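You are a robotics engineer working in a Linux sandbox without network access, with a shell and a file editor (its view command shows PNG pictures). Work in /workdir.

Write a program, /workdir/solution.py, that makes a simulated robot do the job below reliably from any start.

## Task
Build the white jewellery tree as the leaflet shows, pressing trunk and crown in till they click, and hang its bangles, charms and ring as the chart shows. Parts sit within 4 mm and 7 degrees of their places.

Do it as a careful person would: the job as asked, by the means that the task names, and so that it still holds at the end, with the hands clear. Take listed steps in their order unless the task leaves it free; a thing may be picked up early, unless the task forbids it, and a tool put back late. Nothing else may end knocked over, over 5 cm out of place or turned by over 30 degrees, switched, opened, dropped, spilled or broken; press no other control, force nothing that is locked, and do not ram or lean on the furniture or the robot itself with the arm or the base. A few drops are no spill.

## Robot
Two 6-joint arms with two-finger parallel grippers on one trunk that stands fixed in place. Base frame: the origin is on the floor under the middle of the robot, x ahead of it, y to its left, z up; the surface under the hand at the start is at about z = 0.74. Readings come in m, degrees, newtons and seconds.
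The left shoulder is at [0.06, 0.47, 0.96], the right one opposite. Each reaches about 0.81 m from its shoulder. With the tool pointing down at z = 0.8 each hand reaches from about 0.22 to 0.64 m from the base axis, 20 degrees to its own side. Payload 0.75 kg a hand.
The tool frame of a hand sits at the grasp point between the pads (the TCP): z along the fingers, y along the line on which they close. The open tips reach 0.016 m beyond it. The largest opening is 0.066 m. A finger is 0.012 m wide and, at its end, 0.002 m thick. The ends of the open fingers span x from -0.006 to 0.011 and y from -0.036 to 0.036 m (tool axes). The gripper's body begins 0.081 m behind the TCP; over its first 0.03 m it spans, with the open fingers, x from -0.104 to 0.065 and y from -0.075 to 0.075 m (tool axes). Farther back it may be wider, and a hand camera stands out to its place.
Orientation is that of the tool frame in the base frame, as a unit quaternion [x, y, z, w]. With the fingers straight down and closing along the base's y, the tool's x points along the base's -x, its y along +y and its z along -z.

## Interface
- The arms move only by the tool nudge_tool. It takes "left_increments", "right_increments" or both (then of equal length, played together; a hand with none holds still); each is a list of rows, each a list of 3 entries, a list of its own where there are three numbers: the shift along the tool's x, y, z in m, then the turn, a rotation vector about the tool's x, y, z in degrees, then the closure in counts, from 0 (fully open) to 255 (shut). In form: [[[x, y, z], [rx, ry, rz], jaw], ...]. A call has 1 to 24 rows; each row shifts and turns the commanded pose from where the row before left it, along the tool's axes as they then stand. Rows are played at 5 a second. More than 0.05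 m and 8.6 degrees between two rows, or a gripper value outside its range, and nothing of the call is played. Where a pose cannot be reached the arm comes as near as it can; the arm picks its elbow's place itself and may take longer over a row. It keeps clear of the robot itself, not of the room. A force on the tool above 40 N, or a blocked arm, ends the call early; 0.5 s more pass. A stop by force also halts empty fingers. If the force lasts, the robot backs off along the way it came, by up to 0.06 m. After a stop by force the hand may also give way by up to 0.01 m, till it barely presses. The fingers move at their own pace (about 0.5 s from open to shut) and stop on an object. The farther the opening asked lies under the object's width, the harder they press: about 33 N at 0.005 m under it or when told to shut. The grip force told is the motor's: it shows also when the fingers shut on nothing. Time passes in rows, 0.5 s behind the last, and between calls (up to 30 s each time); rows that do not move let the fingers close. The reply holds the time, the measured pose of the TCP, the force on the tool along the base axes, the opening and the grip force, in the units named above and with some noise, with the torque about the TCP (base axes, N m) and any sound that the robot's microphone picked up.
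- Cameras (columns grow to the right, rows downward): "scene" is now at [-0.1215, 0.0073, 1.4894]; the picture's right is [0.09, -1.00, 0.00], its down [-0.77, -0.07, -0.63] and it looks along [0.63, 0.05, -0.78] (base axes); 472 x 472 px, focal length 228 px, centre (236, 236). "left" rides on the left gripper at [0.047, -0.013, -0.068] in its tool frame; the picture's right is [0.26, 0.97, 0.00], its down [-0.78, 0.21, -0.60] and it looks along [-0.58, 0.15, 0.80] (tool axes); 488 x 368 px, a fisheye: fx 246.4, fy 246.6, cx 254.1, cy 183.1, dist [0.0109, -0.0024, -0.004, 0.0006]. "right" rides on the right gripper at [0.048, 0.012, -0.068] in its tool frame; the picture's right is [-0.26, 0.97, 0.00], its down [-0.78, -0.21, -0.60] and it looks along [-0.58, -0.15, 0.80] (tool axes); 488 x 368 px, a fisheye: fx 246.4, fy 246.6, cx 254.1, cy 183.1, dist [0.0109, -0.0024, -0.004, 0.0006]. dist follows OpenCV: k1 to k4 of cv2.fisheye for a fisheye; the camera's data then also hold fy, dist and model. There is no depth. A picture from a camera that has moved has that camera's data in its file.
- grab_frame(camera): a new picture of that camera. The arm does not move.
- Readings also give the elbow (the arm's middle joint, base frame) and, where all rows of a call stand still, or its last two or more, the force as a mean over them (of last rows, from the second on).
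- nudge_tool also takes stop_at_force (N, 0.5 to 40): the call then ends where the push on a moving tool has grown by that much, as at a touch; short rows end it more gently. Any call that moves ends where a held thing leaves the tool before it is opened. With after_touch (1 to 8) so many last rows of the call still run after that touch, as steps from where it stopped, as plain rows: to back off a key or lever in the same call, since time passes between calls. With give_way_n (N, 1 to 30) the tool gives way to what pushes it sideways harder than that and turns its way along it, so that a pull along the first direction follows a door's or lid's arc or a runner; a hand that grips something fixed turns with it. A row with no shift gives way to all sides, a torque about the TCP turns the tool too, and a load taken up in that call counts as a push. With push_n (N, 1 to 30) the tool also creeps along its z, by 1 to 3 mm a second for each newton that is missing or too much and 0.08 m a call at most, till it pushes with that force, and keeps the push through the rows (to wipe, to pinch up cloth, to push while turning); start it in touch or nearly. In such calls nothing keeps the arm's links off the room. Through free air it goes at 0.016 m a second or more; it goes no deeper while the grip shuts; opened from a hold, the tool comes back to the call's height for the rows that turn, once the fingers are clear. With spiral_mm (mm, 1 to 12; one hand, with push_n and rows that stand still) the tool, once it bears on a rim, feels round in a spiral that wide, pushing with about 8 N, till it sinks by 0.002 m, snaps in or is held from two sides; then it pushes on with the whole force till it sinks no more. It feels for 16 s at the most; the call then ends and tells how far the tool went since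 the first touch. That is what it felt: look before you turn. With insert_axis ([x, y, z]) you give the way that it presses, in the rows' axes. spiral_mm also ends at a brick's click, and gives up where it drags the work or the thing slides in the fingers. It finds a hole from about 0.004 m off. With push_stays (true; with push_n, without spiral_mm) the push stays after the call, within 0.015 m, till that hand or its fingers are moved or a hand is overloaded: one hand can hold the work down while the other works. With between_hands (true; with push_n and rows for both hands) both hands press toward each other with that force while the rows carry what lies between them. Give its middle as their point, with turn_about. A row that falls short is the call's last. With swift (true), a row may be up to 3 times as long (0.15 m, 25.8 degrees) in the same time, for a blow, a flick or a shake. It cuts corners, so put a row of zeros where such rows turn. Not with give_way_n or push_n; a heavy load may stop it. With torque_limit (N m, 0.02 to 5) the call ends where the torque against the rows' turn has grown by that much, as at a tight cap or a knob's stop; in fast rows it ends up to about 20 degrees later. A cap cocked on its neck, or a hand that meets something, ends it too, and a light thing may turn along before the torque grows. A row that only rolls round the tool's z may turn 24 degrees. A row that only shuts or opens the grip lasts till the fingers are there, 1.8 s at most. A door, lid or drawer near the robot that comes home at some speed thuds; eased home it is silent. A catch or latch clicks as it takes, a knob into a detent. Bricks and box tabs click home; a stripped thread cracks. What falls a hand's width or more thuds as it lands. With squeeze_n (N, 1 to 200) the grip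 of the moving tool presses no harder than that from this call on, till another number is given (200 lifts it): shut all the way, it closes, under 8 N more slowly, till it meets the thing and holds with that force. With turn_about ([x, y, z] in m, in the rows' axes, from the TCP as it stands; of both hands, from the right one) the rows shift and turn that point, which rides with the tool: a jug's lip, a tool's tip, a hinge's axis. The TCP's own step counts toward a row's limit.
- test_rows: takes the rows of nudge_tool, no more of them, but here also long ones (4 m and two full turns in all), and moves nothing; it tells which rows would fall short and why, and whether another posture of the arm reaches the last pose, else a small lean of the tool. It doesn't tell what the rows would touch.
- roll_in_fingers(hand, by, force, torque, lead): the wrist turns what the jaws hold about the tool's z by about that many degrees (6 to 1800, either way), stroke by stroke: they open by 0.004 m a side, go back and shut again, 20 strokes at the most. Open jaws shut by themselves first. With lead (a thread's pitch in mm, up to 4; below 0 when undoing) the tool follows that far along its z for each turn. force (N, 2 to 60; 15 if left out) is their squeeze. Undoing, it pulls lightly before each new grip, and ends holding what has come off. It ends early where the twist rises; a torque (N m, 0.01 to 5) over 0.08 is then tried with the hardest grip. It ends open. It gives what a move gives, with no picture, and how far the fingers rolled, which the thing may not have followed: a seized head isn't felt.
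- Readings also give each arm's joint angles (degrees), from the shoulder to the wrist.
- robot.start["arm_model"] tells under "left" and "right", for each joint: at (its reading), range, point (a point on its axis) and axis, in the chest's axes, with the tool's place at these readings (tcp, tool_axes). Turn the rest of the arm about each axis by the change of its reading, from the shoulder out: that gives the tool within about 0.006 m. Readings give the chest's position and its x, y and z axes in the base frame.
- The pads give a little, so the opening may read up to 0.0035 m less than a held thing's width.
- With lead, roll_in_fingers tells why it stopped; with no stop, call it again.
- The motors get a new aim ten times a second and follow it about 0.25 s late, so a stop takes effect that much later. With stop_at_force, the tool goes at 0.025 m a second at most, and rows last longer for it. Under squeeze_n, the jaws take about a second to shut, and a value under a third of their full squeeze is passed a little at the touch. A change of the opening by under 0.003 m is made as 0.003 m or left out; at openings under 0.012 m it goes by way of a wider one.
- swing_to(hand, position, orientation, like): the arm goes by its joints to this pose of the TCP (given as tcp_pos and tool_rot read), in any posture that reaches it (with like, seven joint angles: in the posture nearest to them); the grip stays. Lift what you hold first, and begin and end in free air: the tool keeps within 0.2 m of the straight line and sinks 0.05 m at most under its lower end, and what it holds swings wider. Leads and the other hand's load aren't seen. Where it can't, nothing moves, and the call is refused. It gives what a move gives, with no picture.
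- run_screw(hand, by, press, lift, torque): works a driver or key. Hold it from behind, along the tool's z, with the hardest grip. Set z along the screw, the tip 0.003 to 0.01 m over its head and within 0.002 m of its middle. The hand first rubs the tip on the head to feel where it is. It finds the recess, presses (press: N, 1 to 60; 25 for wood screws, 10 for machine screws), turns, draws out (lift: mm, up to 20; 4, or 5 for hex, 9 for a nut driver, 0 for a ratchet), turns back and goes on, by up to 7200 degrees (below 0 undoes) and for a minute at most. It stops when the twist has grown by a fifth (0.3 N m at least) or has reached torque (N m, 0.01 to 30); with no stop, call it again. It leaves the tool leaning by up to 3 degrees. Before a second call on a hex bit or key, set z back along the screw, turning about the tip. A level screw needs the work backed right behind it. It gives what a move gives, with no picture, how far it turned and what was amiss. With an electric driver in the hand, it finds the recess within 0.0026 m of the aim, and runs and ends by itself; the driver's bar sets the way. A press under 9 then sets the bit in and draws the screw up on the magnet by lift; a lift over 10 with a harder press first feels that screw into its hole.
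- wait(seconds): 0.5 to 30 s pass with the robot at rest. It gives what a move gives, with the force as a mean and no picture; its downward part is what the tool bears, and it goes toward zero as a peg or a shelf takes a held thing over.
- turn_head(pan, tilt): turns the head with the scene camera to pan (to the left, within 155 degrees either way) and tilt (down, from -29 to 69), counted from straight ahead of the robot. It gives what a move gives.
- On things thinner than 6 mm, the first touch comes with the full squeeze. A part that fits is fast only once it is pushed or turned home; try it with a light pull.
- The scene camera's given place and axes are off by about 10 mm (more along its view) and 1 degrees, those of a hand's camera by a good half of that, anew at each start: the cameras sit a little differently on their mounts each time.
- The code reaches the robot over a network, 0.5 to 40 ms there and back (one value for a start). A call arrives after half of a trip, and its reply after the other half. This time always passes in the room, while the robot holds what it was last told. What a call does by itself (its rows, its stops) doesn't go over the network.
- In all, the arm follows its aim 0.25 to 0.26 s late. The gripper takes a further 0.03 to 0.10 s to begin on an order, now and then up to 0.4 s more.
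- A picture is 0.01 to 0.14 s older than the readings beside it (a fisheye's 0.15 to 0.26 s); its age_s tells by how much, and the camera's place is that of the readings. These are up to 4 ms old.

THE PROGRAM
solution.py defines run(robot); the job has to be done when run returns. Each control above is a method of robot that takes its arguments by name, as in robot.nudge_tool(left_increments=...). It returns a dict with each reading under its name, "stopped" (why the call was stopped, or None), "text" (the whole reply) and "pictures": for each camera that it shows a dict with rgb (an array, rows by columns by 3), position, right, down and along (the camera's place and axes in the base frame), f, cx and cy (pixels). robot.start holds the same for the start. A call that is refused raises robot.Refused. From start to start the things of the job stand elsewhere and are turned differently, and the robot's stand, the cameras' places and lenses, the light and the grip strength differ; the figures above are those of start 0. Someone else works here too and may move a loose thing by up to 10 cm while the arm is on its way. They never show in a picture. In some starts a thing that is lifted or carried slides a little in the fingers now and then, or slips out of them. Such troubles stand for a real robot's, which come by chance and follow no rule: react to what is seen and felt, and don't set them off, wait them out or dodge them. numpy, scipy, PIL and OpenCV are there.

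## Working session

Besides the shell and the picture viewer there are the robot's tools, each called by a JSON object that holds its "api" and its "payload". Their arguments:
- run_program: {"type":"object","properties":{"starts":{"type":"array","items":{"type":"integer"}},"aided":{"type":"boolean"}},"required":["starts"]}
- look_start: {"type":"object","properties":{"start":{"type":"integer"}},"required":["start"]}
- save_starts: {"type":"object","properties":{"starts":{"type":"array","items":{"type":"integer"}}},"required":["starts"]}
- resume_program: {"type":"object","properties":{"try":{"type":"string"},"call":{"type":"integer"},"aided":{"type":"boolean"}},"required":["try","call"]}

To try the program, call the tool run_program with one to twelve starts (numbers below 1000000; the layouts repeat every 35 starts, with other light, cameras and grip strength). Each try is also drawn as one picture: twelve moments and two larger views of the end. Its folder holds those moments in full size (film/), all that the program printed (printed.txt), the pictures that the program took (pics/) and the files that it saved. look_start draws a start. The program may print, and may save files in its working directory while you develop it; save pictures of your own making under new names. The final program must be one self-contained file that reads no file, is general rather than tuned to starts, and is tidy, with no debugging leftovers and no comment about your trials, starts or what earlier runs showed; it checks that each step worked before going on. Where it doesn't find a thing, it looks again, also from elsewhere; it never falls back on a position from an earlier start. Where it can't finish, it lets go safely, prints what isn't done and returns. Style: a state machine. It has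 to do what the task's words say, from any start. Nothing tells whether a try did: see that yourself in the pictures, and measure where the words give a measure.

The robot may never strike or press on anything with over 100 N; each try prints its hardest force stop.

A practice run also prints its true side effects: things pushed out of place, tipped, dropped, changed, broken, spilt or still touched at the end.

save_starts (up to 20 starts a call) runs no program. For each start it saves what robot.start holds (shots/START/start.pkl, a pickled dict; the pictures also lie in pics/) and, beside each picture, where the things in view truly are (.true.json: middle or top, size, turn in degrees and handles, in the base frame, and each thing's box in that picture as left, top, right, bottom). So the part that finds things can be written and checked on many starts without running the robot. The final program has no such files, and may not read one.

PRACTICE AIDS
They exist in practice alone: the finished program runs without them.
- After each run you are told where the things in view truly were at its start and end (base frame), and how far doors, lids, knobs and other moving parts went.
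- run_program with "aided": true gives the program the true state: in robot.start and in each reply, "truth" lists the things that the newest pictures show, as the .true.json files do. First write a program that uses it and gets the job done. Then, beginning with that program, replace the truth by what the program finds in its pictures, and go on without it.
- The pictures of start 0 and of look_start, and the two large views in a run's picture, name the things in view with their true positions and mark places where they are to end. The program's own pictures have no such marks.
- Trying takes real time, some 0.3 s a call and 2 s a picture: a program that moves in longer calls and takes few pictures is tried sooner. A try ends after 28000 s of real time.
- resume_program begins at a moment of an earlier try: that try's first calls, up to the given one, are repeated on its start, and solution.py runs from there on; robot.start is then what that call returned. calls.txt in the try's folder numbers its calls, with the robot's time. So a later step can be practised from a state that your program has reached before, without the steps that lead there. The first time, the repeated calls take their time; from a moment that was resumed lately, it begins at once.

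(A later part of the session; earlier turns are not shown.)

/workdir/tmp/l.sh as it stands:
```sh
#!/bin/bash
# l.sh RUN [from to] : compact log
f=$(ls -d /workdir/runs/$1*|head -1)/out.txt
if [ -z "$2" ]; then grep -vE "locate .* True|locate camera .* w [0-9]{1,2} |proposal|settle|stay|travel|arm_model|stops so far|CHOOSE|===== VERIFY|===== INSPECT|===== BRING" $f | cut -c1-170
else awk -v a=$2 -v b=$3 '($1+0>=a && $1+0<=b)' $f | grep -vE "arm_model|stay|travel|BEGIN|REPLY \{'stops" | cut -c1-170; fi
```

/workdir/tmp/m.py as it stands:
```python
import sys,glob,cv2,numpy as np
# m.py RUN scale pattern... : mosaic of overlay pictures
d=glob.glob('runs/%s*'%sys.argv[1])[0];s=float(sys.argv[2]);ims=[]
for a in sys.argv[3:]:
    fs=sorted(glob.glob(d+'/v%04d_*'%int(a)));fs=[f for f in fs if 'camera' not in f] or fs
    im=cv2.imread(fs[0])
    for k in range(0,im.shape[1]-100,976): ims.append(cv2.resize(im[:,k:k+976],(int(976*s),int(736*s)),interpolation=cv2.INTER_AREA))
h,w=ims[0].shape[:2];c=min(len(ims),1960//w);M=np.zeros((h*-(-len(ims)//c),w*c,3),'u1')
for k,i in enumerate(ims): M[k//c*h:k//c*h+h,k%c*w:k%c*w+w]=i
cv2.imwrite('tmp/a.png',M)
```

View /workdir/tmp/a.png

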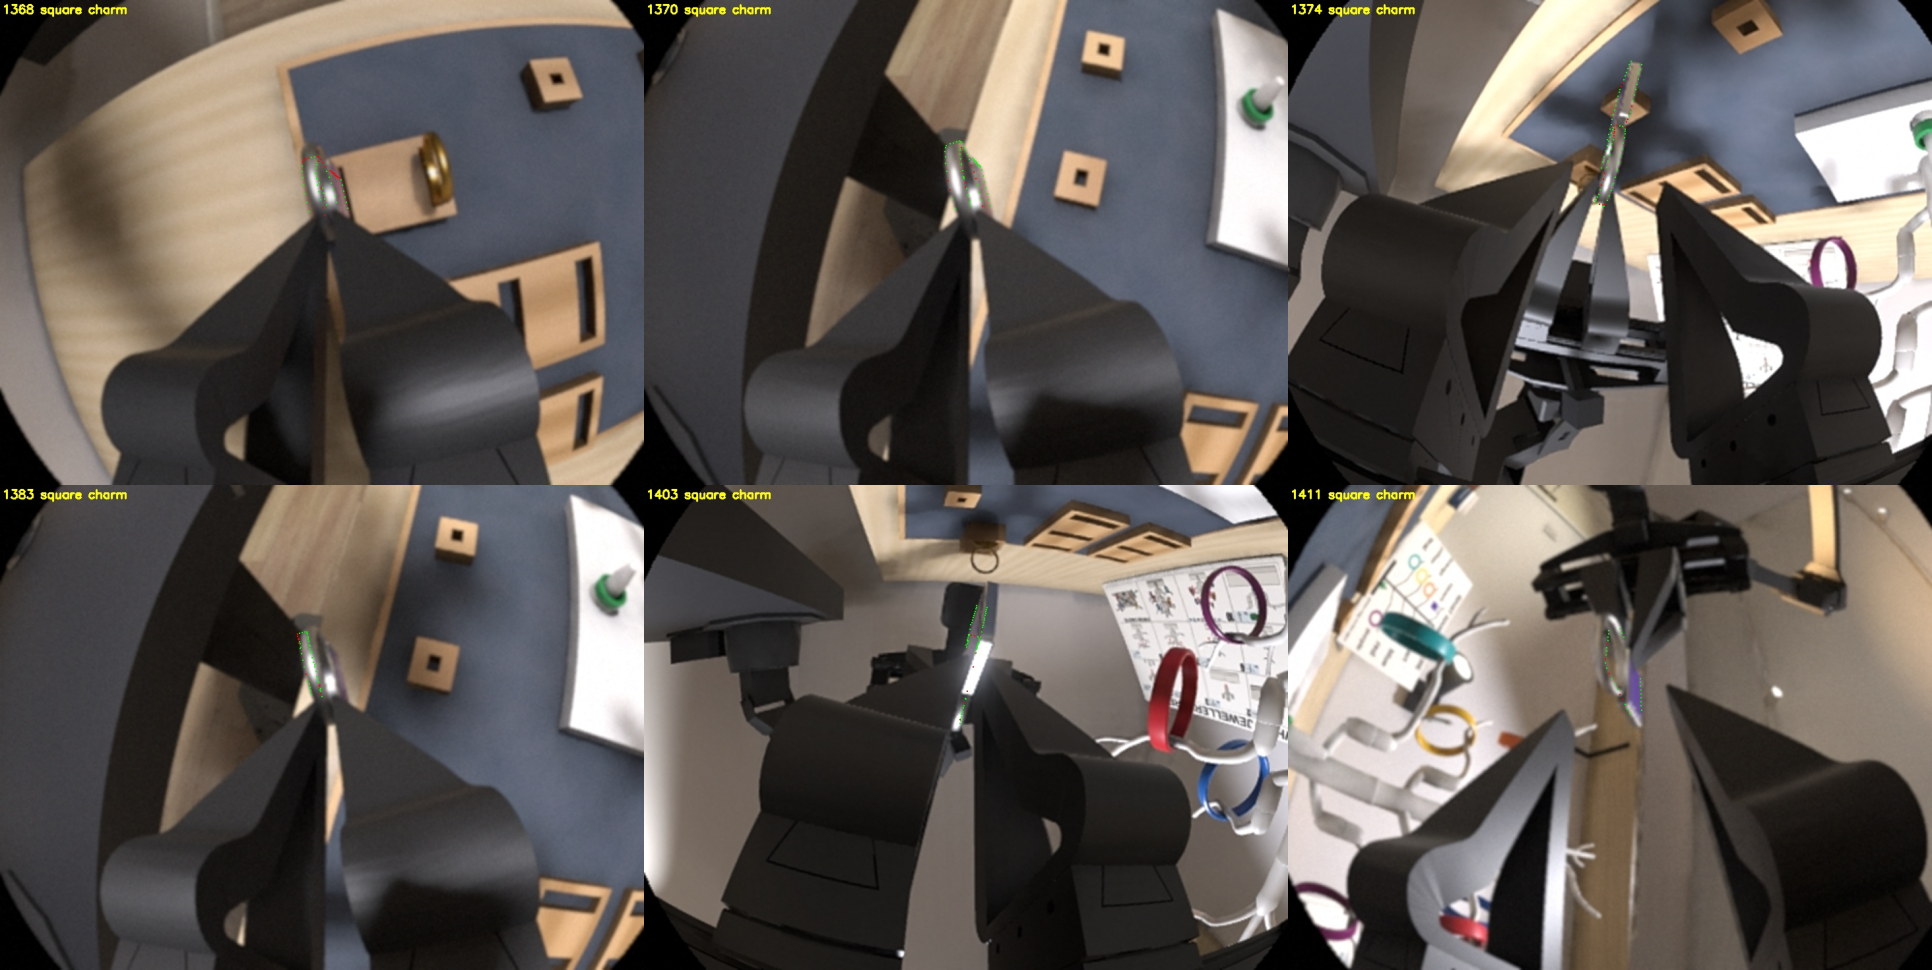

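```bash
cd /workdir; for s in 35 37 40 44 46 47 50 54 57; do awk -v s=$s '/=====/{st=$4} /STRAY/ && / True /{ $2=""; print s, st, $0}' runs/023_start$s/out.txt; done | sed -e 's/locate //' -e 's/\] \[.*//' -e 's/blur [0-9.]* //' -e 's/True STRAY //' -e 's/  */ /g' | cut -c1-130
```

```text
35 PICK 299 green ring share 0.64 w 34 from 0.45 [ 0.08 -0.12 -0.13 -0.99 -0.3 -0. 
35 HANG 931 green ring share 0.53 w 32 from 0.40 [-4.27 -0.1 -0.99 -3.73 -5.44 -0.02
37 HAND_OVER 1628 green ring share 0.65 w 17 from 0.47 [-1.21 -0.84 2.78 9.78 4.96 0.03
37 HAND_OVER 1630 green ring share 0.56 w 18 from 0.43 [ 0.19 0.47 1.62 4.19 -3.04 -0.02
40 HANG 273 green ring share 0.74 w 55 from 0.58 [ -0.02 -0.01 1.48 -16.34 -3.87 -0.15
40 HANG 284 green ring share 0.70 w 55 from 0.53 [ -0.05 0.09 1.74 -15.68 -3.75 0.79
40 INSERT 704 short right bough share 0.61 w 120 from 0.46 [ 1.7 1.57 -1.4 8.02 -8.22 -1.44
40 HANG 1100 green ring share 0.64 w 54 from 0.37 [ 2.11 0.48 7.48 -1.79 4.79 0.16
40 VERIFY 1207 purple bangle share 0.68 w 128 from 0.50 [-0.89 -0.65 -0.1 -0.64 -1.51 0. 
40 HAND_OVER 1224 yellow bangle share 0.69 w 32 from 0.50 [ 1.88 -5.88 -6.82 8.91 -1.14 -0.84
40 HAND_OVER 1228 yellow bangle share 0.73 w 57 from 0.30 [ -4.18 7.6 5.47 -10.08 0.99 -0.32
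40 HAND_OVER 1357 square charm share 0.79 w 28 from 0.54 [ 2.83 -3.34 -1.28 -10.04 -1.18 6.26
40 HANG 1377 square charm share 0.81 w 73 from 0.59 [-4.85 7.77 1.44 2.03 0.78 5.02
46 INSERT 612 short right bough share 0.63 w 142 from 0.44 [ 1.33 1.33 -1.17 6.53 -7.67 -3.93
46 INSPECT 978 spur share 0.73 w 76 from 0.59 [-0.14 0.03 0.18 0.45 -0.73 20.04
46 HANG 1206 orange bangle share 0.64 w 126 from 0.27 [ -0.65 -12.36 0.98 0.79 -0.73 4.44
46 PICK 1260 square charm share 0.80 w 52 from 0.55 [ 5.26 8.89 6.32 -7.41 -0.24 -4.34
46 HAND_OVER 1481 green ring share 0.73 w 26 from 0.45 [ 1.65 0.89 -1.49 -8.72 -12.43 -0.31
47 PICK 1313 green ring share 0.58 w 45 from 0.35 [-3.26 2.78 16.94 -5.87 -4.75 -0.04
47 HANG 1342 green ring share 0.59 w 57 from 0.46 [ 0.5 0.1 -5.82 -1.28 -6.65 -0.02
47 HAND_OVER 1611 square charm share 0.72 w 31 from 0.49 [ 2.63 2.53 -0.72 -1.64 3.45 4.49
50 HAND_OVER 1240 yellow bangle share 0.65 w 59 from 0.34 [ 2.31 -0.08 -1.45 0.93 4.75 0.4 
50 HANG 1338 orange bangle share 0.62 w 138 from 0.25 [ 1.91 -12.89 0.91 1.4 -0.26 3.41
50 PICK 1357 blue bangle share 0.65 w 62 from 0.52 [-1.43 14.29 -0.48 -2.54 -0.92 0. 
54 HAND_OVER 1115 short left bough share 0.45 w 38 from 0.17 [ 0.6 -1.84 0.35 -10.06 -9.36 -10.98
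54 HAND_OVER 1118 short left bough share 0.50 w 114 from 0.11 [ 2.58 1.99 -1.77 13.09 -4.38 -5.77
54 INSPECT 1124 short left bough share 0.44 w 45 from 0.29 [ -2.5 -1.99 1.37 -13.66 6.71 1.84
54 HAND_OVER 1131 short left bough share 0.45 w 106 from 0.15 [ 2.53 2.25 0.13 13.1 -12.87 -6.96
54 HAND_OVER 1156 short left bough share 0.57 w 66 from 0.29 [ 1.67 2.1 1.76 7.72 -11.93 -7. 
54 HAND_OVER 1162 short left bough share 0.52 w 34 from 0.25 [ 0.99 -0.28 2.85 -4.79 1.88 3.73
57 INSPECT 1328 heart charm share 0.70 w 11 from 0.00 [-21.83 -10.54 -22.37 2.82 -2.4 11.65
57 HANG 1337 heart charm share 0.60 w 41 from 0.12 [ 5.7 6.86 10.55 2.68 6.08 -11.78
```

```bash
cd /workdir && cat src/find.py
```

```text
# ----------------------------------------------------------- finding things

WORKTOP = np.array([[-0.21, -0.53, 0], [0.28, 0.36, 0.1]])


def find_tray(scene, view):
    """Place the tray by a picture of the scene camera; says whether it was seen."""
    tray, marks, results = scene.tray, [scene.tray, scene.foot], []
    tray.local = middle = pose([0.45, 0, TABLE])
    outlines = [Outline(view, mark, marks) for mark in marks]
    steps = grid(np.arange(-0.2, 0.25, 0.006), np.arange(-0.25, 0.25, 0.006), [0], [0], [0], rad([-2, 0, 2]))
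    scores = search(outlines, tray, steps, 2)
    for _ in range(5):
        step = steps[scores.argmax()]
        scores[norm(steps[:, :2] - step[:2], axis=1) < 0.012] = 0
        tray.local = middle @ untwist(step)
        outlines, _ = fit([(view, mark) for mark in marks], [tray.doubt(15, 1.5)], marks, (4, 3, 2))
        results.append((agreement(outlines)[0], tray.local))
    share, seen = max(results, key=lambda result: result[0])
    heading = deg(math.atan2(seen[1, 0], seen[0, 0]))
    tray.local = yawed(np.r_[seen[:2, 3], TABLE], heading if abs(heading) > 4 else 0)
    view.node.local = tray.local @ inv(seen) @ view.node.T
    return share > 0.3


def find_mount(scene, arm):
    """Find where a hand's camera sits from how it sees the fingers; says whether it did."""
    camera, pairs = Node(MOUNT[arm.hand]).doubt(8, 0.7), []
    for opening in (0.03, 0.047, FULL_OPENING):
        arm.set_jaws(opening, rest=4)
        view = View(scene.robot.grab_frame(camera=arm.hand)["pictures"][arm.hand], camera)
        view.set_balance(200 / np.percentile(view.raw.mean(2), 80))
        pairs += [(view, Node(pose(EY * (side * arm.opening / 2 + 0.0002)), finger_shape(side))) for side in (1, -1)]
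    shifts = np.arange(-0.021, 0.0211, 0.0015)
    steps, results = grid(shifts, shifts, shifts, [0], [0], [0]), []
    scores = search([Outline(view, finger, []) for view, finger in pairs[2:]], camera, steps, 6)
    for _ in range(6):
        step, camera.local = steps[scores.argmax()], MOUNT[arm.hand]
        scores[norm(steps - step, axis=1) < 0.004] = 0
        results.append((agreement(fit(pairs, [camera], [], (16, 8, 4, 2.5, 2.5), step)[0])[0], camera.local))
    share, arm.mount = max(results, key=lambda result: result[0])
    camera.local, arm.field = arm.mount, view
    for corners in arm.gripper.pieces(FULL_OPENING)[:5]:
        view.cover(corners)
    dev.share = share, sorted(r[0] for r in results)
    return share > 0.5


def find_signs(scene, view):
    """Place the leaflet and the chart, white cards on the wooden table, by a picture of the scene camera."""
    places = grid(scene.tray.T[0, 3] + np.arange(0.15, 0.5, 0.008), np.arange(-0.6, 0.7, 0.01), [TABLE + 0.004])
    scene.signs, white, wood = [], likeness(view.rgb, WHITE), likeness(view.rgb, WOOD)
    for width, height in SIGNS:
        border = np.array([(0, y, 1, 0) for y in np.linspace(-0.45, 0.45, 12)]
                          + [(up, side / 2, 0, -side) for up in np.linspace(0.1, 0.7, 6) for side in (1, -1)])
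        inside, outside = [(border[:, :2] * [height, width] + inset * border[:, 2:]) @ [SIGN_UP, EY] / 1e3 for inset in (8, -10)]
        best = []
        for turn in range(-40, 41, 4):
            scores = np.prod([tint[view.cells(view.project(places[:, None] + apply(yawed(0, turn), points)))]
                              for tint, points in ((white, inside), (wood, outside))], 0).mean(1)
            for other in scene.signs:
                scores[np.abs(places[:, 1] - other.T[1, 3]) < 0.28] = 0
            best.append((scores.max(), yawed(places[scores.argmax()], turn)))
        scene.signs.append(Node(max(best, key=lambda each: each[0])[1], sign_shape(width, height)))
        dev.note("sign", max(b[0] for b in best), twist(scene.signs[-1].T) * U)


def scan(scene, box, distance):
    """Look into a box till each place in it has been seen from several sides; gives the views."""
    (x, y, z), arms = np.transpose(box), [arm for arm in scene.arms if not arm.held]
    points = grid(*[np.linspace(low, high, 2 + int((high - low) / 0.04)) for low, high in (x, y)], np.arange(*z, 0.12) + 0.035)
    points = points[scene.solids().from_boxes(points) > 0]
    near, need, views = norm(points[:, None] - points, axis=2) < 0.13, np.full(len(points), 3.0), []
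    for arm in arms:
        own = (SIDE[arm.hand] * (points[:, 1] - scene.foot.T[1, 3]) <= 0) | (len(arms) == 1)
        while (near @ (own * need)).max() > 6:
            wanted = near[(near @ (own * need ** 2)).argmax()] & (need > 0)
            view = scene.look_anew(arm, points[wanted], distance, views, height=0.11)
            views += [view] if view else []
            need = np.maximum(need - np.maximum(view.sees(points, 1.6 * distance) if view else 0, 0.5 * wanted), 0)
    for view in views:
        view.set_balance(view.arm.balance)
    return views


def patch(view, body):
    """The pixels that a flat, convex body takes up."""
    local = apply(inv(view.node.T) @ body.T, body.shape.samples[:, :3])
    rim, mask = np.int32(np.rint(view.pixels(local[local[:, 2] > 0]))), np.zeros_like(view.clear)
    return (cv2.fillPoly(mask, [cv2.convexHull(rim)], 1) if len(rim) else mask) > 0


def trust(scene, view, on_foot):
    """How far each pixel can speak of a missing part: not where it shows something known."""
    known = np.uint8(np.any([patch(view, sign) for sign in scene.signs], 0))
    known[view.cells(view.project(apply(scene.foot.T, scene.foot.shape.samples[:, :3])))] = 1
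    known = cv2.dilate(known, np.ones((7, 7), np.uint8))
    beads = scene.solids().beads
    sizes = beads[:, 3] * view.focal[0] / norm(beads[:, :3] - view.eye, axis=1)
    for (u, v), size in zip(np.rint(view.project(beads[:, :3])), sizes):
        cv2.circle(known, (int(u), int(v)), int(size + 2.5), 1, -1)
    return np.where(on_foot, 0.3, 1) * (known == 0)


def standing_out(scene, view, on_foot, material):
    """How much each pixel looks like a material and unlike the ground behind it."""
    ground = cv2.medianBlur(view.raw, 61)
    if on_foot.any():
        white = np.where(on_foot[..., None], view.raw, np.uint8(np.median(view.raw[on_foot], 0)))
        ground[on_foot] = cv2.medianBlur(white, 31)[on_foot]
    contrast = np.abs(np.log((view.rgb + 20) / (ground * np.float32(view.balance) + 20))).max(2)
    odd = ramp(contrast * (1 + on_foot), 0.06, 0.16) * likeness(view.rgb, material)
    if material == WHITE:
        uv = view.project(apply(scene.tray.T, grid(range(-145, 150, 15), range(-355, 360, 15), [MAT_TOP]) / 1e3))
        values = view.rgb.mean(2)
        odd *= ramp(values / np.percentile(np.r_[values[view.cells(uv[view.shows(uv, 1.0)])], 40], 35), 1.15, 1.45)
    return cv2.dilate(np.float32(odd), np.ones((3, 3), np.uint8))


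class Volume:
    """How well many views agree that each place in and around a box holds some material."""

    CELL = 0.003

    def __init__(self, scene, views, box, material):
        self.low = np.maximum(box[0] - 0.045, [-9, -9, TABLE - 0.006])
        axes = [np.arange(low, high + 0.045, self.CELL, np.float32) for low, high in zip(self.low, box[1])]
        floor = grid(axes[1], axes[0], np.zeros(1, np.float32))[:, [1, 0, 2]]
        votes, voters = np.zeros((2, len(axes[2]), len(floor)), np.float32)
        for view in views:
            on_foot, back = patch(view, scene.foot), np.float32(inv(view.node.T))
            odd, say = standing_out(scene, view, on_foot, material), trust(scene, view, on_foot)
            say, ground = np.maximum(say, odd * (say > 0)), apply(back, floor)
            for layer, height in enumerate(axes[2]):
                local = ground + height * back[:3, 2]
                distance = np.sqrt(dot(local, local))
                near = np.flatnonzero((distance < 0.55) & (local[:, 2] > 0.5 * distance))
                cells = view.cells(view.pixels(local[near]))
                weight = (view.depth[cells] > distance[near]) * say[cells] * ramp(distance[near], 0.6, 0.3)
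                votes[layer, near] += weight * odd[cells]
                voters[layer, near] += weight
        self.values = ramp(votes / (voters + 0.7), 0.25, 0.8).reshape([len(axis) for axis in axes[::-1]])

    def places(self, cells):
        return self.low + self.CELL * np.transpose(np.unravel_index(cells, self.values.shape)[::-1])

    def leave_out(self, space):
        full = np.flatnonzero(self.values)
        margin = np.clip(space.from_boxes(self.places(full)), 0, 0.005)
        self.values.flat[full[space.from_solids(self.places(full)) < margin]] = 0

    def proposals(self, shape, count):
        """Poses in which a shape fills the volume best."""
        beads = shape.beads[(shape.beads[:, 2] > 0) | (shape.material != WHITE)]
        girth = beads[:, 3] - 0.05 * norm(beads[:, :3] - beads[:, :3].mean(0), axis=1)
        anchor = beads[girth.argmax()]
        inner = beads[:, :3] - anchor[:3]
        halo = (inner[:, None] + (beads[:, None, 3:] + 0.007) * unit(random.normal(size=(len(beads), 20, 3)))).reshape(-1, 3)
        halo = halo[(norm(halo[:, None] - inner, axis=2) - beads[:, 3]).min(1) > 0.006]
        thick = ndimage.gaussian_filter(self.values, max(1, 0.6 * anchor[3] / self.CELL))
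        ridge = np.flatnonzero(thick > np.maximum(0.9 * ndimage.maximum_filter(thick, 5), 0.3 * thick.max()))
        if not len(ridge):
            return []
        ridge = ridge[spread_out(self.places(ridge), 500, 0.004)]
        blurred = ndimage.gaussian_filter(ndimage.maximum_filter(self.values, 3) + self.values, 1.2)
        turns = Rotation.random(8000, random)
        offsets = np.intp(np.rint(turns.as_matrix() @ inner[spread_out(inner, 24)].T / self.CELL))
        offsets = np.einsum("nip,i->pn", offsets, np.array(blurred.strides[::-1]) // blurred.itemsize)
        best = [k for cell in ridge for k in np.argpartition(-blurred.take(cell + offsets, mode="clip").sum(0), 3)[:3]]
        places, turns = np.repeat(self.places(ridge), 3, 0), turns[best].as_matrix()
        inner, halo = inner[spread_out(inner, 50)], halo[spread_out(halo, 50)]
        probes, weights = np.vstack([inner, halo]), np.r_[np.full(len(inner), 1 / len(inner)), np.full(len(halo), -0.7 / len(halo))]
        sharp = ndimage.gaussian_filter(self.values, 0.6)
        for values, size, kept in ((blurred, 1, 200), (blurred, 0.6, 60), (sharp, 0.5, 20), (sharp, 0.25, count)):
            scores = np.full(len(places), -np.inf)
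            for k in range(min(60, 12000 // len(places))):
                step = random.normal(size=(2, len(places), 3)) * size * (k > 0)
                moved, turned = places + 0.002 * step[0], turns @ Rotation.from_rotvec(0.1 * step[1]).as_matrix()
                cells = (np.moveaxis(turned @ probes.T + (moved - self.low)[..., None], 1, 0) / self.CELL)[::-1]
                tried = ndimage.map_coordinates(values, cells, order=1) @ weights
                better = tried > scores
                places[better], turns[better], scores[better] = moved[better], turned[better], tried[better]
            chosen, bodies = [], np.swapaxes(turns @ inner.T, 1, 2) + places[:, None]
            while len(chosen) < kept and scores.max() > 0.15:
                chosen.append(scores.argmax())
                apart = cKDTree(bodies[chosen[-1]]).query(bodies[:, :12])[0].mean(1)
                scores = scores * np.where(apart < 0.004, 0, np.where(apart < 0.03, 0.8 if kept == count else 0.97, 1))
            if not chosen:
                return []
            places, turns = places[chosen], turns[chosen]
        return [pose(place, turn) @ pose(-anchor[:3]) for place, turn in zip(places, turns)]


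def refit(scene, views, body):
    """Fit a body to the views that show it best; gives the share of its outline that they bear out, or 0."""
    points = apply(body.T, body.shape.samples[:, :3])
    worth = [view.sees(points, 0.7).mean() / norm(points.mean(0) - view.eye) for view in views]
    pairs = [(views[k], body) for k in np.argsort(worth)[-5:]]
    return locate(pairs, [body], [other for other in scene.bodies() if other not in scene.signs + [body]]
                  + [body] * (body in scene.parts), 0.33, 8)


def rebase(scene, views):
    """Place the tray and the foot anew, for they may have been moved."""
    scene.misfits = 0
    for body in (scene.tray, scene.foot):
        refit(scene, views, body.doubt((25, 25, 0), (0, 0, 4)))
        dev.note("REBASE", twist(body.local) * U)
        body.doubt((1, 1, 0.05), (0.02, 0.02, 0.5))


def hunt(scene, views, box):
    """Seek all missing parts in some views of a box."""
    volumes = {}
    for (material, _), alike in itertools.groupby([part for part in scene.parts if not part.found],
                                                  lambda part: (part.shape.material, type(part))):
        if material not in volumes:
            volumes = {material: Volume(scene, views, box, material)}
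        volume, finds = volumes[material], []
        volume.leave_out(scene.solids())
        dev.volumes = getattr(dev, "volumes", [])[-5:] + [volume.values.max(0)]
        for part in alike:
            for T in volume.proposals(part.shape, 5):
                part.parent, part.local = None, T
                part.doubt(0, 0).loosen(2, 4)
                finds.append((refit(scene, views, part), part, part.local, part.cov))
                dev.note("proposal", part.name, (part.middle - scene.tray.T[:3, 3]) * 1e3, part.T[:3, 2], "%.2f" % finds[-1][0])
        for share, part, T, cov in sorted(finds, key=lambda find: -find[0]):
            if share and not part.found:
                part.local, part.cov = T, cov
                part.found = np.mean(scene.solids().from_solids(part.beads[:, :3]) < -0.0025) < 0.2
                dev.note("FOUND", part.name, part.found, "%.2f" % share, (part.middle - scene.tray.T[:3, 3]) * 1e3, part.T[:3, 2])


def examine(scene, part):
    """Look at a part closely from three sides, and note whether it is there."""
    views, points = [], part.beads[spread_out(part.beads[:, :3], 12), :3]
    arms = sorted([arm for arm in scene.arms if not arm.held], key=lambda arm: norm(SHOULDER[arm.hand] - part.middle))
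    for arm in np.repeat(arms, 3):
        view = len(views) < 3 and scene.look_anew(arm, points, 0.15, views)
        views += [view] if view else []
    part.doubt(0, 0).loosen(2.5, 4)
    part.found = bool(views) and refit(scene, views, part) > 0.38
    return part.found
```

```bash
cd /workdir && tmp/l.sh 023_start46 1187 1223 | grep -v -E "locate camera|settle|vantage" | sed -e 's/\] \[.*//' | cut -c1-130; python3 tmp/m.py 023_start46 0.5 1199 1206; cp tmp/a.png tmp/b.png;  python3 tmp/m.py 023_start35 0.5 860 862 872 893
```

```text
1187 1575.0 locate red bangle blur 10.6 share 0.55 w 61 True  [ 6.36  5.25  0.14 -0.37  0.86 -0.  
1187 1575.0 VERIFY red bangle True True [ 6.36 -0.14  5.25
1187 1575.0 ===== CHOOSE red bangle wall 2428 cpu 223 mem 216
1187 1575.0 ===== PICK orange bangle wall 2428 cpu 223 mem 216
1187 1575.0 plan right (3.9, 0) home
1191 1590.0 locate orange bangle blur 1.9 share 0.61 w 49 True  [-0.1   2.11 -0.14 -0.27 -0.5  -0.  
1193 1591.8 locate orange bangle blur 2.4 share 0.57 w 56 True  [ 0.43  3.57 -0.09 -1.23  0.07  0.  
1197 1596.7 grip right 0.0111 0.012 33.8 [ 8.15 30.43  0.  ]
1197 1596.7 ===== DRAW orange bangle wall 2445 cpu 225 mem 216
1199 1599.9 rose [ 0.04  0.03 39.16
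1199 1599.9 ===== INSPECT orange bangle wall 2449 cpu 225 mem 216
1200 1599.9 locate orange bangle blur 6.3 share 0.36 w 45 True  [ 1.1   7.21 -1.81 -1.56  0.31 -1.15
1200 1599.9 place cost 4.0
1200 1599.9 ===== BRING orange bangle wall 2450 cpu 225 mem 216
1204 1618.4 ===== HANG orange bangle wall 2468 cpu 226 mem 216
1206 1618.4 locate orange bangle blur 1.9 share 0.64 w 126 True STRAY from 0.27 [ -0.65 -12.36   0.98   0.79  -0.73   4.44
1206 1618.4 at [13.29 79.67 45.97]
1210 1621.2 locate orange bangle blur 2.0 share 0.64 w 128 True  [-0.08  0.11  0.01  0.18 -0.18 -0.12
1210 1621.2 at [ 1.84 75.33 48.94]
1213 1623.2 locate orange bangle blur 2.0 share 0.59 w 129 True  [ 0.08  0.   -0.04 -0.2  -0.04 -0.2 
1213 1623.2 at [ 1.47 44.92 43.59]
1216 1626.1 locate orange bangle blur 1.7 share 0.60 w 113 True  [ 0.13  0.18  0.01  0.11  0.07 -0.28
1216 1626.1 at [-0.61 -0.16 17.62]
1217 1628.3 ===== RELEASE orange bangle wall 2485 cpu 228 mem 216
1221 1633.8 ===== VERIFY orange bangle wall 2489 cpu 228 mem 216
1223 1633.8 locate orange bangle blur 7.4 share 0.59 w 127 True  [-0.41  0.45  0.93 -1.78 -0.45  0.  
1223 1633.8 VERIFY orange bangle True True [-0.15 -1.    0.45
1223 1633.8 ===== CHOOSE orange bangle wall 2492 cpu 229 mem 216
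1223 1633.8 ===== PICK blue bangle wall 2492 cpu 229 mem 216
1223 1633.8 plan right (0.5, 0) homeTraceback (most recent call last):
  File "/workdir/tmp/m.py", line 6, in <module>
    im=cv2.imread(fs[0])
                  ~~^^^
IndexError: list index out of range
```

```bash
cd /workdir
f(){ awk -v a=$2 -v b=$3 '($1+0>=a && $1+0<=b)' runs/023_start$1/out.txt | grep -E " at \[|SETBACK|grip " | sed -e 's/  */ /g' | cut -d' ' -f1,2,4- | cut -c1-90 | paste - - ; }; f 47 315 422; echo; f 50 320 425; echo; f 37 1197 1315; echo; f 46 751 866; echo; f 54 420 536
```

```text
 315 at [-0.12 0.06 1.04] tilt 1.0 4.1 0.0	 318 at [0.35 0.13 0.18] tilt 1.5 6.7 0.0
 332 grip left 0.008 0.008 33.0 [ 0.1 11.96 23.12]	 345 at [-1.25 0.02 29.81] tilt 2.5 -0.2 0.0
 349 at [ 0.19 -0.35 18.28] tilt 3.5 2.3 0.0	 352 at [ 0.59 -0.64 18.09] tilt 0.8 0.6 0.0
 355 at [ 1.14 -0.32 16.89] tilt 0.7 0.4 0.0	 358 at [ 0.53 -0.12 15.47] tilt 0.6 1.1 0.0
 361 at [ 0.64 -0.55 14.29] tilt 0.4 1.6 0.0	 364 at [ 0.7 -0.41 14.07] tilt 0.2 2.9 0.0
 367 at [ 0.86 -0.4 14.15] tilt 0.3 6.4 1.0	 370 at [ 0.81 -0.3 12.35] tilt 1.0 3.2 0.0
 373 at [ 0.84 -0.02 11.83] tilt 1.0 2.8 1.0	 376 at [ 1.02 -0.08 10.34] tilt 0.9 3.2 1.0
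 379 at [ 0.93 -0.14 10.18] tilt 0.7 6.8 2.0	 382 at [ 0.89 -0.18 9.82] tilt 0.7 9.3 2.0
 385 at [ 0.89 -0.16 9.48] tilt 1.0 8.3 3.0	 388 at [ 0.82 -0.17 9. ] tilt 1.2 9.0 3.0
 391 at [ 0.74 -0.22 8.53] tilt 0.9 10.3 4.0	 394 at [ 0.81 -0.08 7.84] tilt 1.2 14.2 5.0
 397 at [ 0.67 -0.19 7.16] tilt 1.3 11.3 5.0	 400 at [ 0.39 -0.36 6.51] tilt 1.1 9.0 2.0
 403 at [ 0.21 -0.29 5.97] tilt 1.0 10.2 2.0	 406 at [ 0.18 -0.29 5.46] tilt 1.1 9.8 3.0
 409 at [ 0.27 -0.28 4.9 ] tilt 1.1 10.4 4.0	 412 at [ 0.02 -0.46 4.23] tilt 0.9 13.9 5.0
 415 at [ 0.06 -0.58 3.84] tilt 0.9 12.8 6.0	 418 at [ 0.04 -0.66 3.21] tilt 1.0 10.2 6.0
 421 at [-1.29 -0.72 1.35] tilt 1.6 12.9 6.0	 422 SETBACK INSERT the long left bough does not go in

 328 at [ 1.6 1.77 24.33] tilt 2.1 -1.0 0.0	 332 at [-3.43 -1.25 17.28] tilt 2.3 2.7 0.0
 336 at [ 1.84 1.61 17.49] tilt 1.3 3.5 0.0	 342 at [ 0.5 0.01 17.82] tilt 0.4 -6.2 0.0
 345 at [-1.34 -2.19 17.78] tilt 1.5 -6.1 0.0	 349 at [ 1.13 1.86 17.61] tilt 1.2 3.9 0.0
 356 at [-2.1 -1.73 17.69] tilt 1.8 -4.7 0.0	 362 at [ 3.05 0.88 17.59] tilt 3.7 2.4 0.0
 366 at [-2.69 -1.16 18.17] tilt 2.4 -4.6 0.0	 372 at [ 0.2 1.56 17.21] tilt 0.6 -4.2 0.0
 375 at [ 0.46 -0.28 15.5 ] tilt 0.9 -5.3 0.0	 378 at [-0.19 -0.08 14.81] tilt 0.4 -5.1 0.0
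 381 at [-1.91 -2.18 13.98] tilt 2.0 3.2 1.0	 387 at [ 1.06 1.93 17.47] tilt 2.4 3.0 0.0
 390 at [ 0.62 0.32 16.9 ] tilt 0.9 -6.5 0.0	 393 at [-0.05 -0.21 14.53] tilt 0.6 -5.9 0.0
 396 at [-0.28 0.21 14.81] tilt 0.7 -4.6 0.0	 399 at [ 0.94 -0.62 13.61] tilt 1.0 3.1 0.0
 402 at [ 0.92 -0.66 11.82] tilt 1.4 2.4 0.0	 405 at [ 0.72 -0.58 10.17] tilt 1.2 4.4 0.0
 408 at [ 0.77 -0.78 8.67] tilt 1.2 4.9 0.0	 411 at [ 0.83 -0.71 5.7 ] tilt 1.3 3.7 0.0
 414 at [ 0.67 -0.81 3.77] tilt 1.3 4.4 0.0	 417 at [ 2.68 -1.53 1.57] tilt 3.7 3.8 0.0
 421 at [ 0.51 0.6 17.17] tilt 1.2 -5.7 0.0	 424 at [ 0.71 1.06 17.96] tilt 0.9 -3.4 0.0
 425 SETBACK INSERT the long right bough does not go in	

1203 1689.5 left 0.0114 0.0125 33.6 [-0.33 -1.26 28.25]	1228 1734.0 [-1.93 1.13 21.82] tilt 1.1 -1.6 0.0
1232 1736.1 [-0.29 -0.33 18.3 ] tilt 0.8 3.2 0.0	1235 1737.2 [ 0.09 -0.94 16.48] tilt 0.9 4.8 0.0
1238 1738.4 [ 0.22 -0.5 13.99] tilt 0.9 3.8 0.0	1241 1740.7 [ 0.01 -1.43 13.56] tilt 0.6 4.8 0.0
1244 1743.1 [ 0.84 -0.32 13.58] tilt 0.3 7.1 0.0	1247 1745.4 [ 0.85 -0.84 13.51] tilt 0.7 4.7 1.0
1250 1747.8 [-0.13 -3.88 13.48] tilt 2.9 4.5 0.0	1255 1750.8 [-0.21 -0.56 17.21] tilt 0.2 -6.3 0.0
1258 1751.9 [-0.24 -0.29 16.94] tilt 0.2 -8.0 0.0	1261 1753.0 [-0.2 -0.34 16.1 ] tilt 0.5 -5.2 0.0
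1264 1754.1 [-1.24 -0.67 13.66] tilt 1.6 -5.6 0.0	1267 1756.4 [-0.53 -0.66 13.6 ] tilt 1.4 4.9 0.0
1270 1758.7 [-0.68 -0.87 13.66] tilt 1.4 5.6 0.0	1273 1761.0 [ 0.06 -0.57 13.71] tilt 0.8 4.6 0.0
1276 1763.3 [-0.49 -2.85 13.64] tilt 2.6 4.2 0.0	1283 1768.1 [-1.32 0.44 16.8 ] tilt 0.6 -6.5 0.0
1286 1769.2 [ 0.15 0.06 16.14] tilt 0.8 -4.2 0.0	1289 1771.5 [-0.3 -2.3 16.23] tilt 1.1 2.2 0.0
1293 1773.6 [-0.27 0.32 16.73] tilt 1.1 0.9 0.0	1296 1774.7 [-0.14 1.78 14.41] tilt 0.5 3.1 0.0
1299 1775.8 [ 0.17 0.6 13.74] tilt 1.4 5.7 0.0	1302 1778.1 [ 0.76 -2.26 13.74] tilt 1.8 6.6 0.0
1308 1782.0 [-0.16 0.49 17.19] tilt 1.7 3.9 0.0	1311 1783.1 [ 0.3 0.62 14.98] tilt 1.4 3.3 0.0
1314 1784.2 [ 1.13 0.42 13.74] tilt 1.0 6.8 0.0	1315 1786.5 INSERT the spur does not go in

 760 grip left 0.0081 0.008 33.0 [-1.34 11.21 22.17]	 782 at [-0.14 -1.6 21.28] tilt 0.8 0.7 0.0
 785 at [ 0.33 1.4 18.16] tilt 1.6 -2.7 0.0	 788 at [-0.39 -0.26 15.7 ] tilt 2.1 1.9 0.0
 791 at [ 0.93 1.36 14.42] tilt 1.7 2.7 0.0	 794 at [-0.16 0.54 14.37] tilt 1.4 3.6 0.0
 797 at [-0.35 0.42 13.66] tilt 1.0 -0.6 0.0	 800 at [-0.14 0.49 14.4 ] tilt 1.1 -1.1 0.0
 803 at [ 0.08 -2.43 15.86] tilt 2.4 3.6 0.0	 810 at [ 1.3 0.95 18.49] tilt 2.7 -3.0 0.0
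 813 at [ 2.21 0.32 15.32] tilt 1.8 3.3 0.0	 820 at [ 0.24 0.52 16.1 ] tilt 2.9 2.2 0.0
 823 at [-0.2 -0.18 11.65] tilt 1.3 1.1 0.0	 826 at [ 0.02 0.07 12.37] tilt 1.0 1.2 0.0
 829 at [-0.07 -0.02 11.74] tilt 2.1 1.3 0.0	 832 at [-0.17 -0.23 10.72] tilt 0.5 1.1 0.0
 835 at [-0.13 -0.23 10.65] tilt 0.2 -0.7 1.0	 838 at [0.48 0.43 7.54] tilt 1.8 6.3 0.0
 841 at [0.64 0.35 7.3 ] tilt 1.5 6.7 0.0	 844 at [ 0.55 -0. 6.69] tilt 0.8 10.7 1.0
 847 at [0.51 0.01 6.22] tilt 1.2 4.8 2.0	 850 at [-0.01 -0.19 5.72] tilt 1.1 10.8 3.0
 853 at [ 0.26 -0.17 4.43] tilt 0.4 6.6 4.0	 856 at [ 0.05 -0.27 4.09] tilt 1.2 7.7 5.0
 859 at [0.23 0.03 2.04] tilt 1.3 6.8 2.0	 862 at [0.44 0.17 1.87] tilt 1.8 8.5 3.0
 865 at [-0.49 -0.64 1.03] tilt 1.9 8.7 4.0	 866 SETBACK INSERT the short left bough does not go in

 420 at [-0.31 -0.02 7.37] tilt 0.9 3.7 0.0	 423 at [-0.47 -0.24 3.81] tilt 0.5 4.0 0.0
 426 at [-1. -0.34 0.33] tilt 0.8 4.4 0.0	 439 grip left 0.0079 0.008 32.9 [ 0.1 11.96 23.12]
 453 at [-2.98 7.92 22.19] tilt 8.9 0.0 0.0	 460 at [-0.04 -1.21 19.77] tilt 2.4 -1.3 0.0
 463 at [-0.1 0.44 17.98] tilt 1.1 -2.1 0.0	 466 at [-0.94 0.34 14.76] tilt 1.6 2.8 0.0
 469 at [-0.81 0.41 14.75] tilt 1.6 3.0 0.0	 472 at [ 1.51 0.3 14.48] tilt 0.9 -0.2 0.0
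 475 at [ 0.93 -0.24 14.14] tilt 0.6 2.3 0.0	 478 at [ 0.24 0.02 13.88] tilt 2.3 -3.6 0.0
 481 at [ 2.39 0.26 16. ] tilt 1.0 2.3 1.0	 487 at [ 0.19 0.36 17.68] tilt 0.4 -0.2 1.0
 490 at [ 1.02 -1.22 16.25] tilt 0.3 0.8 0.0	 493 at [ 0.74 -0.49 14.02] tilt 0.5 1.2 0.0
 496 at [ 0.57 0.09 12.42] tilt 0.8 1.9 0.0	 499 at [ 0.58 0.09 10.57] tilt 0.6 -0.3 1.0
 502 at [ 0.44 0.05 10.4 ] tilt 0.7 4.5 2.0	 505 at [ 0.44 -0.03 10.03] tilt 1.0 5.9 2.0
 508 at [ 0.42 -0.06 9.55] tilt 1.3 6.6 2.0	 511 at [0.31 0.2 9.12] tilt 3.0 5.8 3.0
 514 at [0.42 0.26 8.31] tilt 3.2 6.9 4.0	 517 at [0.35 0.18 8.17] tilt 3.2 9.9 5.0
 520 at [0.46 0.26 7.64] tilt 4.0 10.3 5.0	 523 at [0.43 0.29 7.05] tilt 4.2 9.7 6.0
 526 at [0.44 0.21 6.68] tilt 4.2 8.6 6.0	 529 at [0.42 0.01 6.14] tilt 3.9 11.4 3.0
 532 at [0.42 0.02 5.87] tilt 3.6 8.5 4.0	 535 at [ 0.25 -0.01 5.58] tilt 3.6 13.3 5.0
 536 SETBACK INSERT the long left bough does not go in	
```

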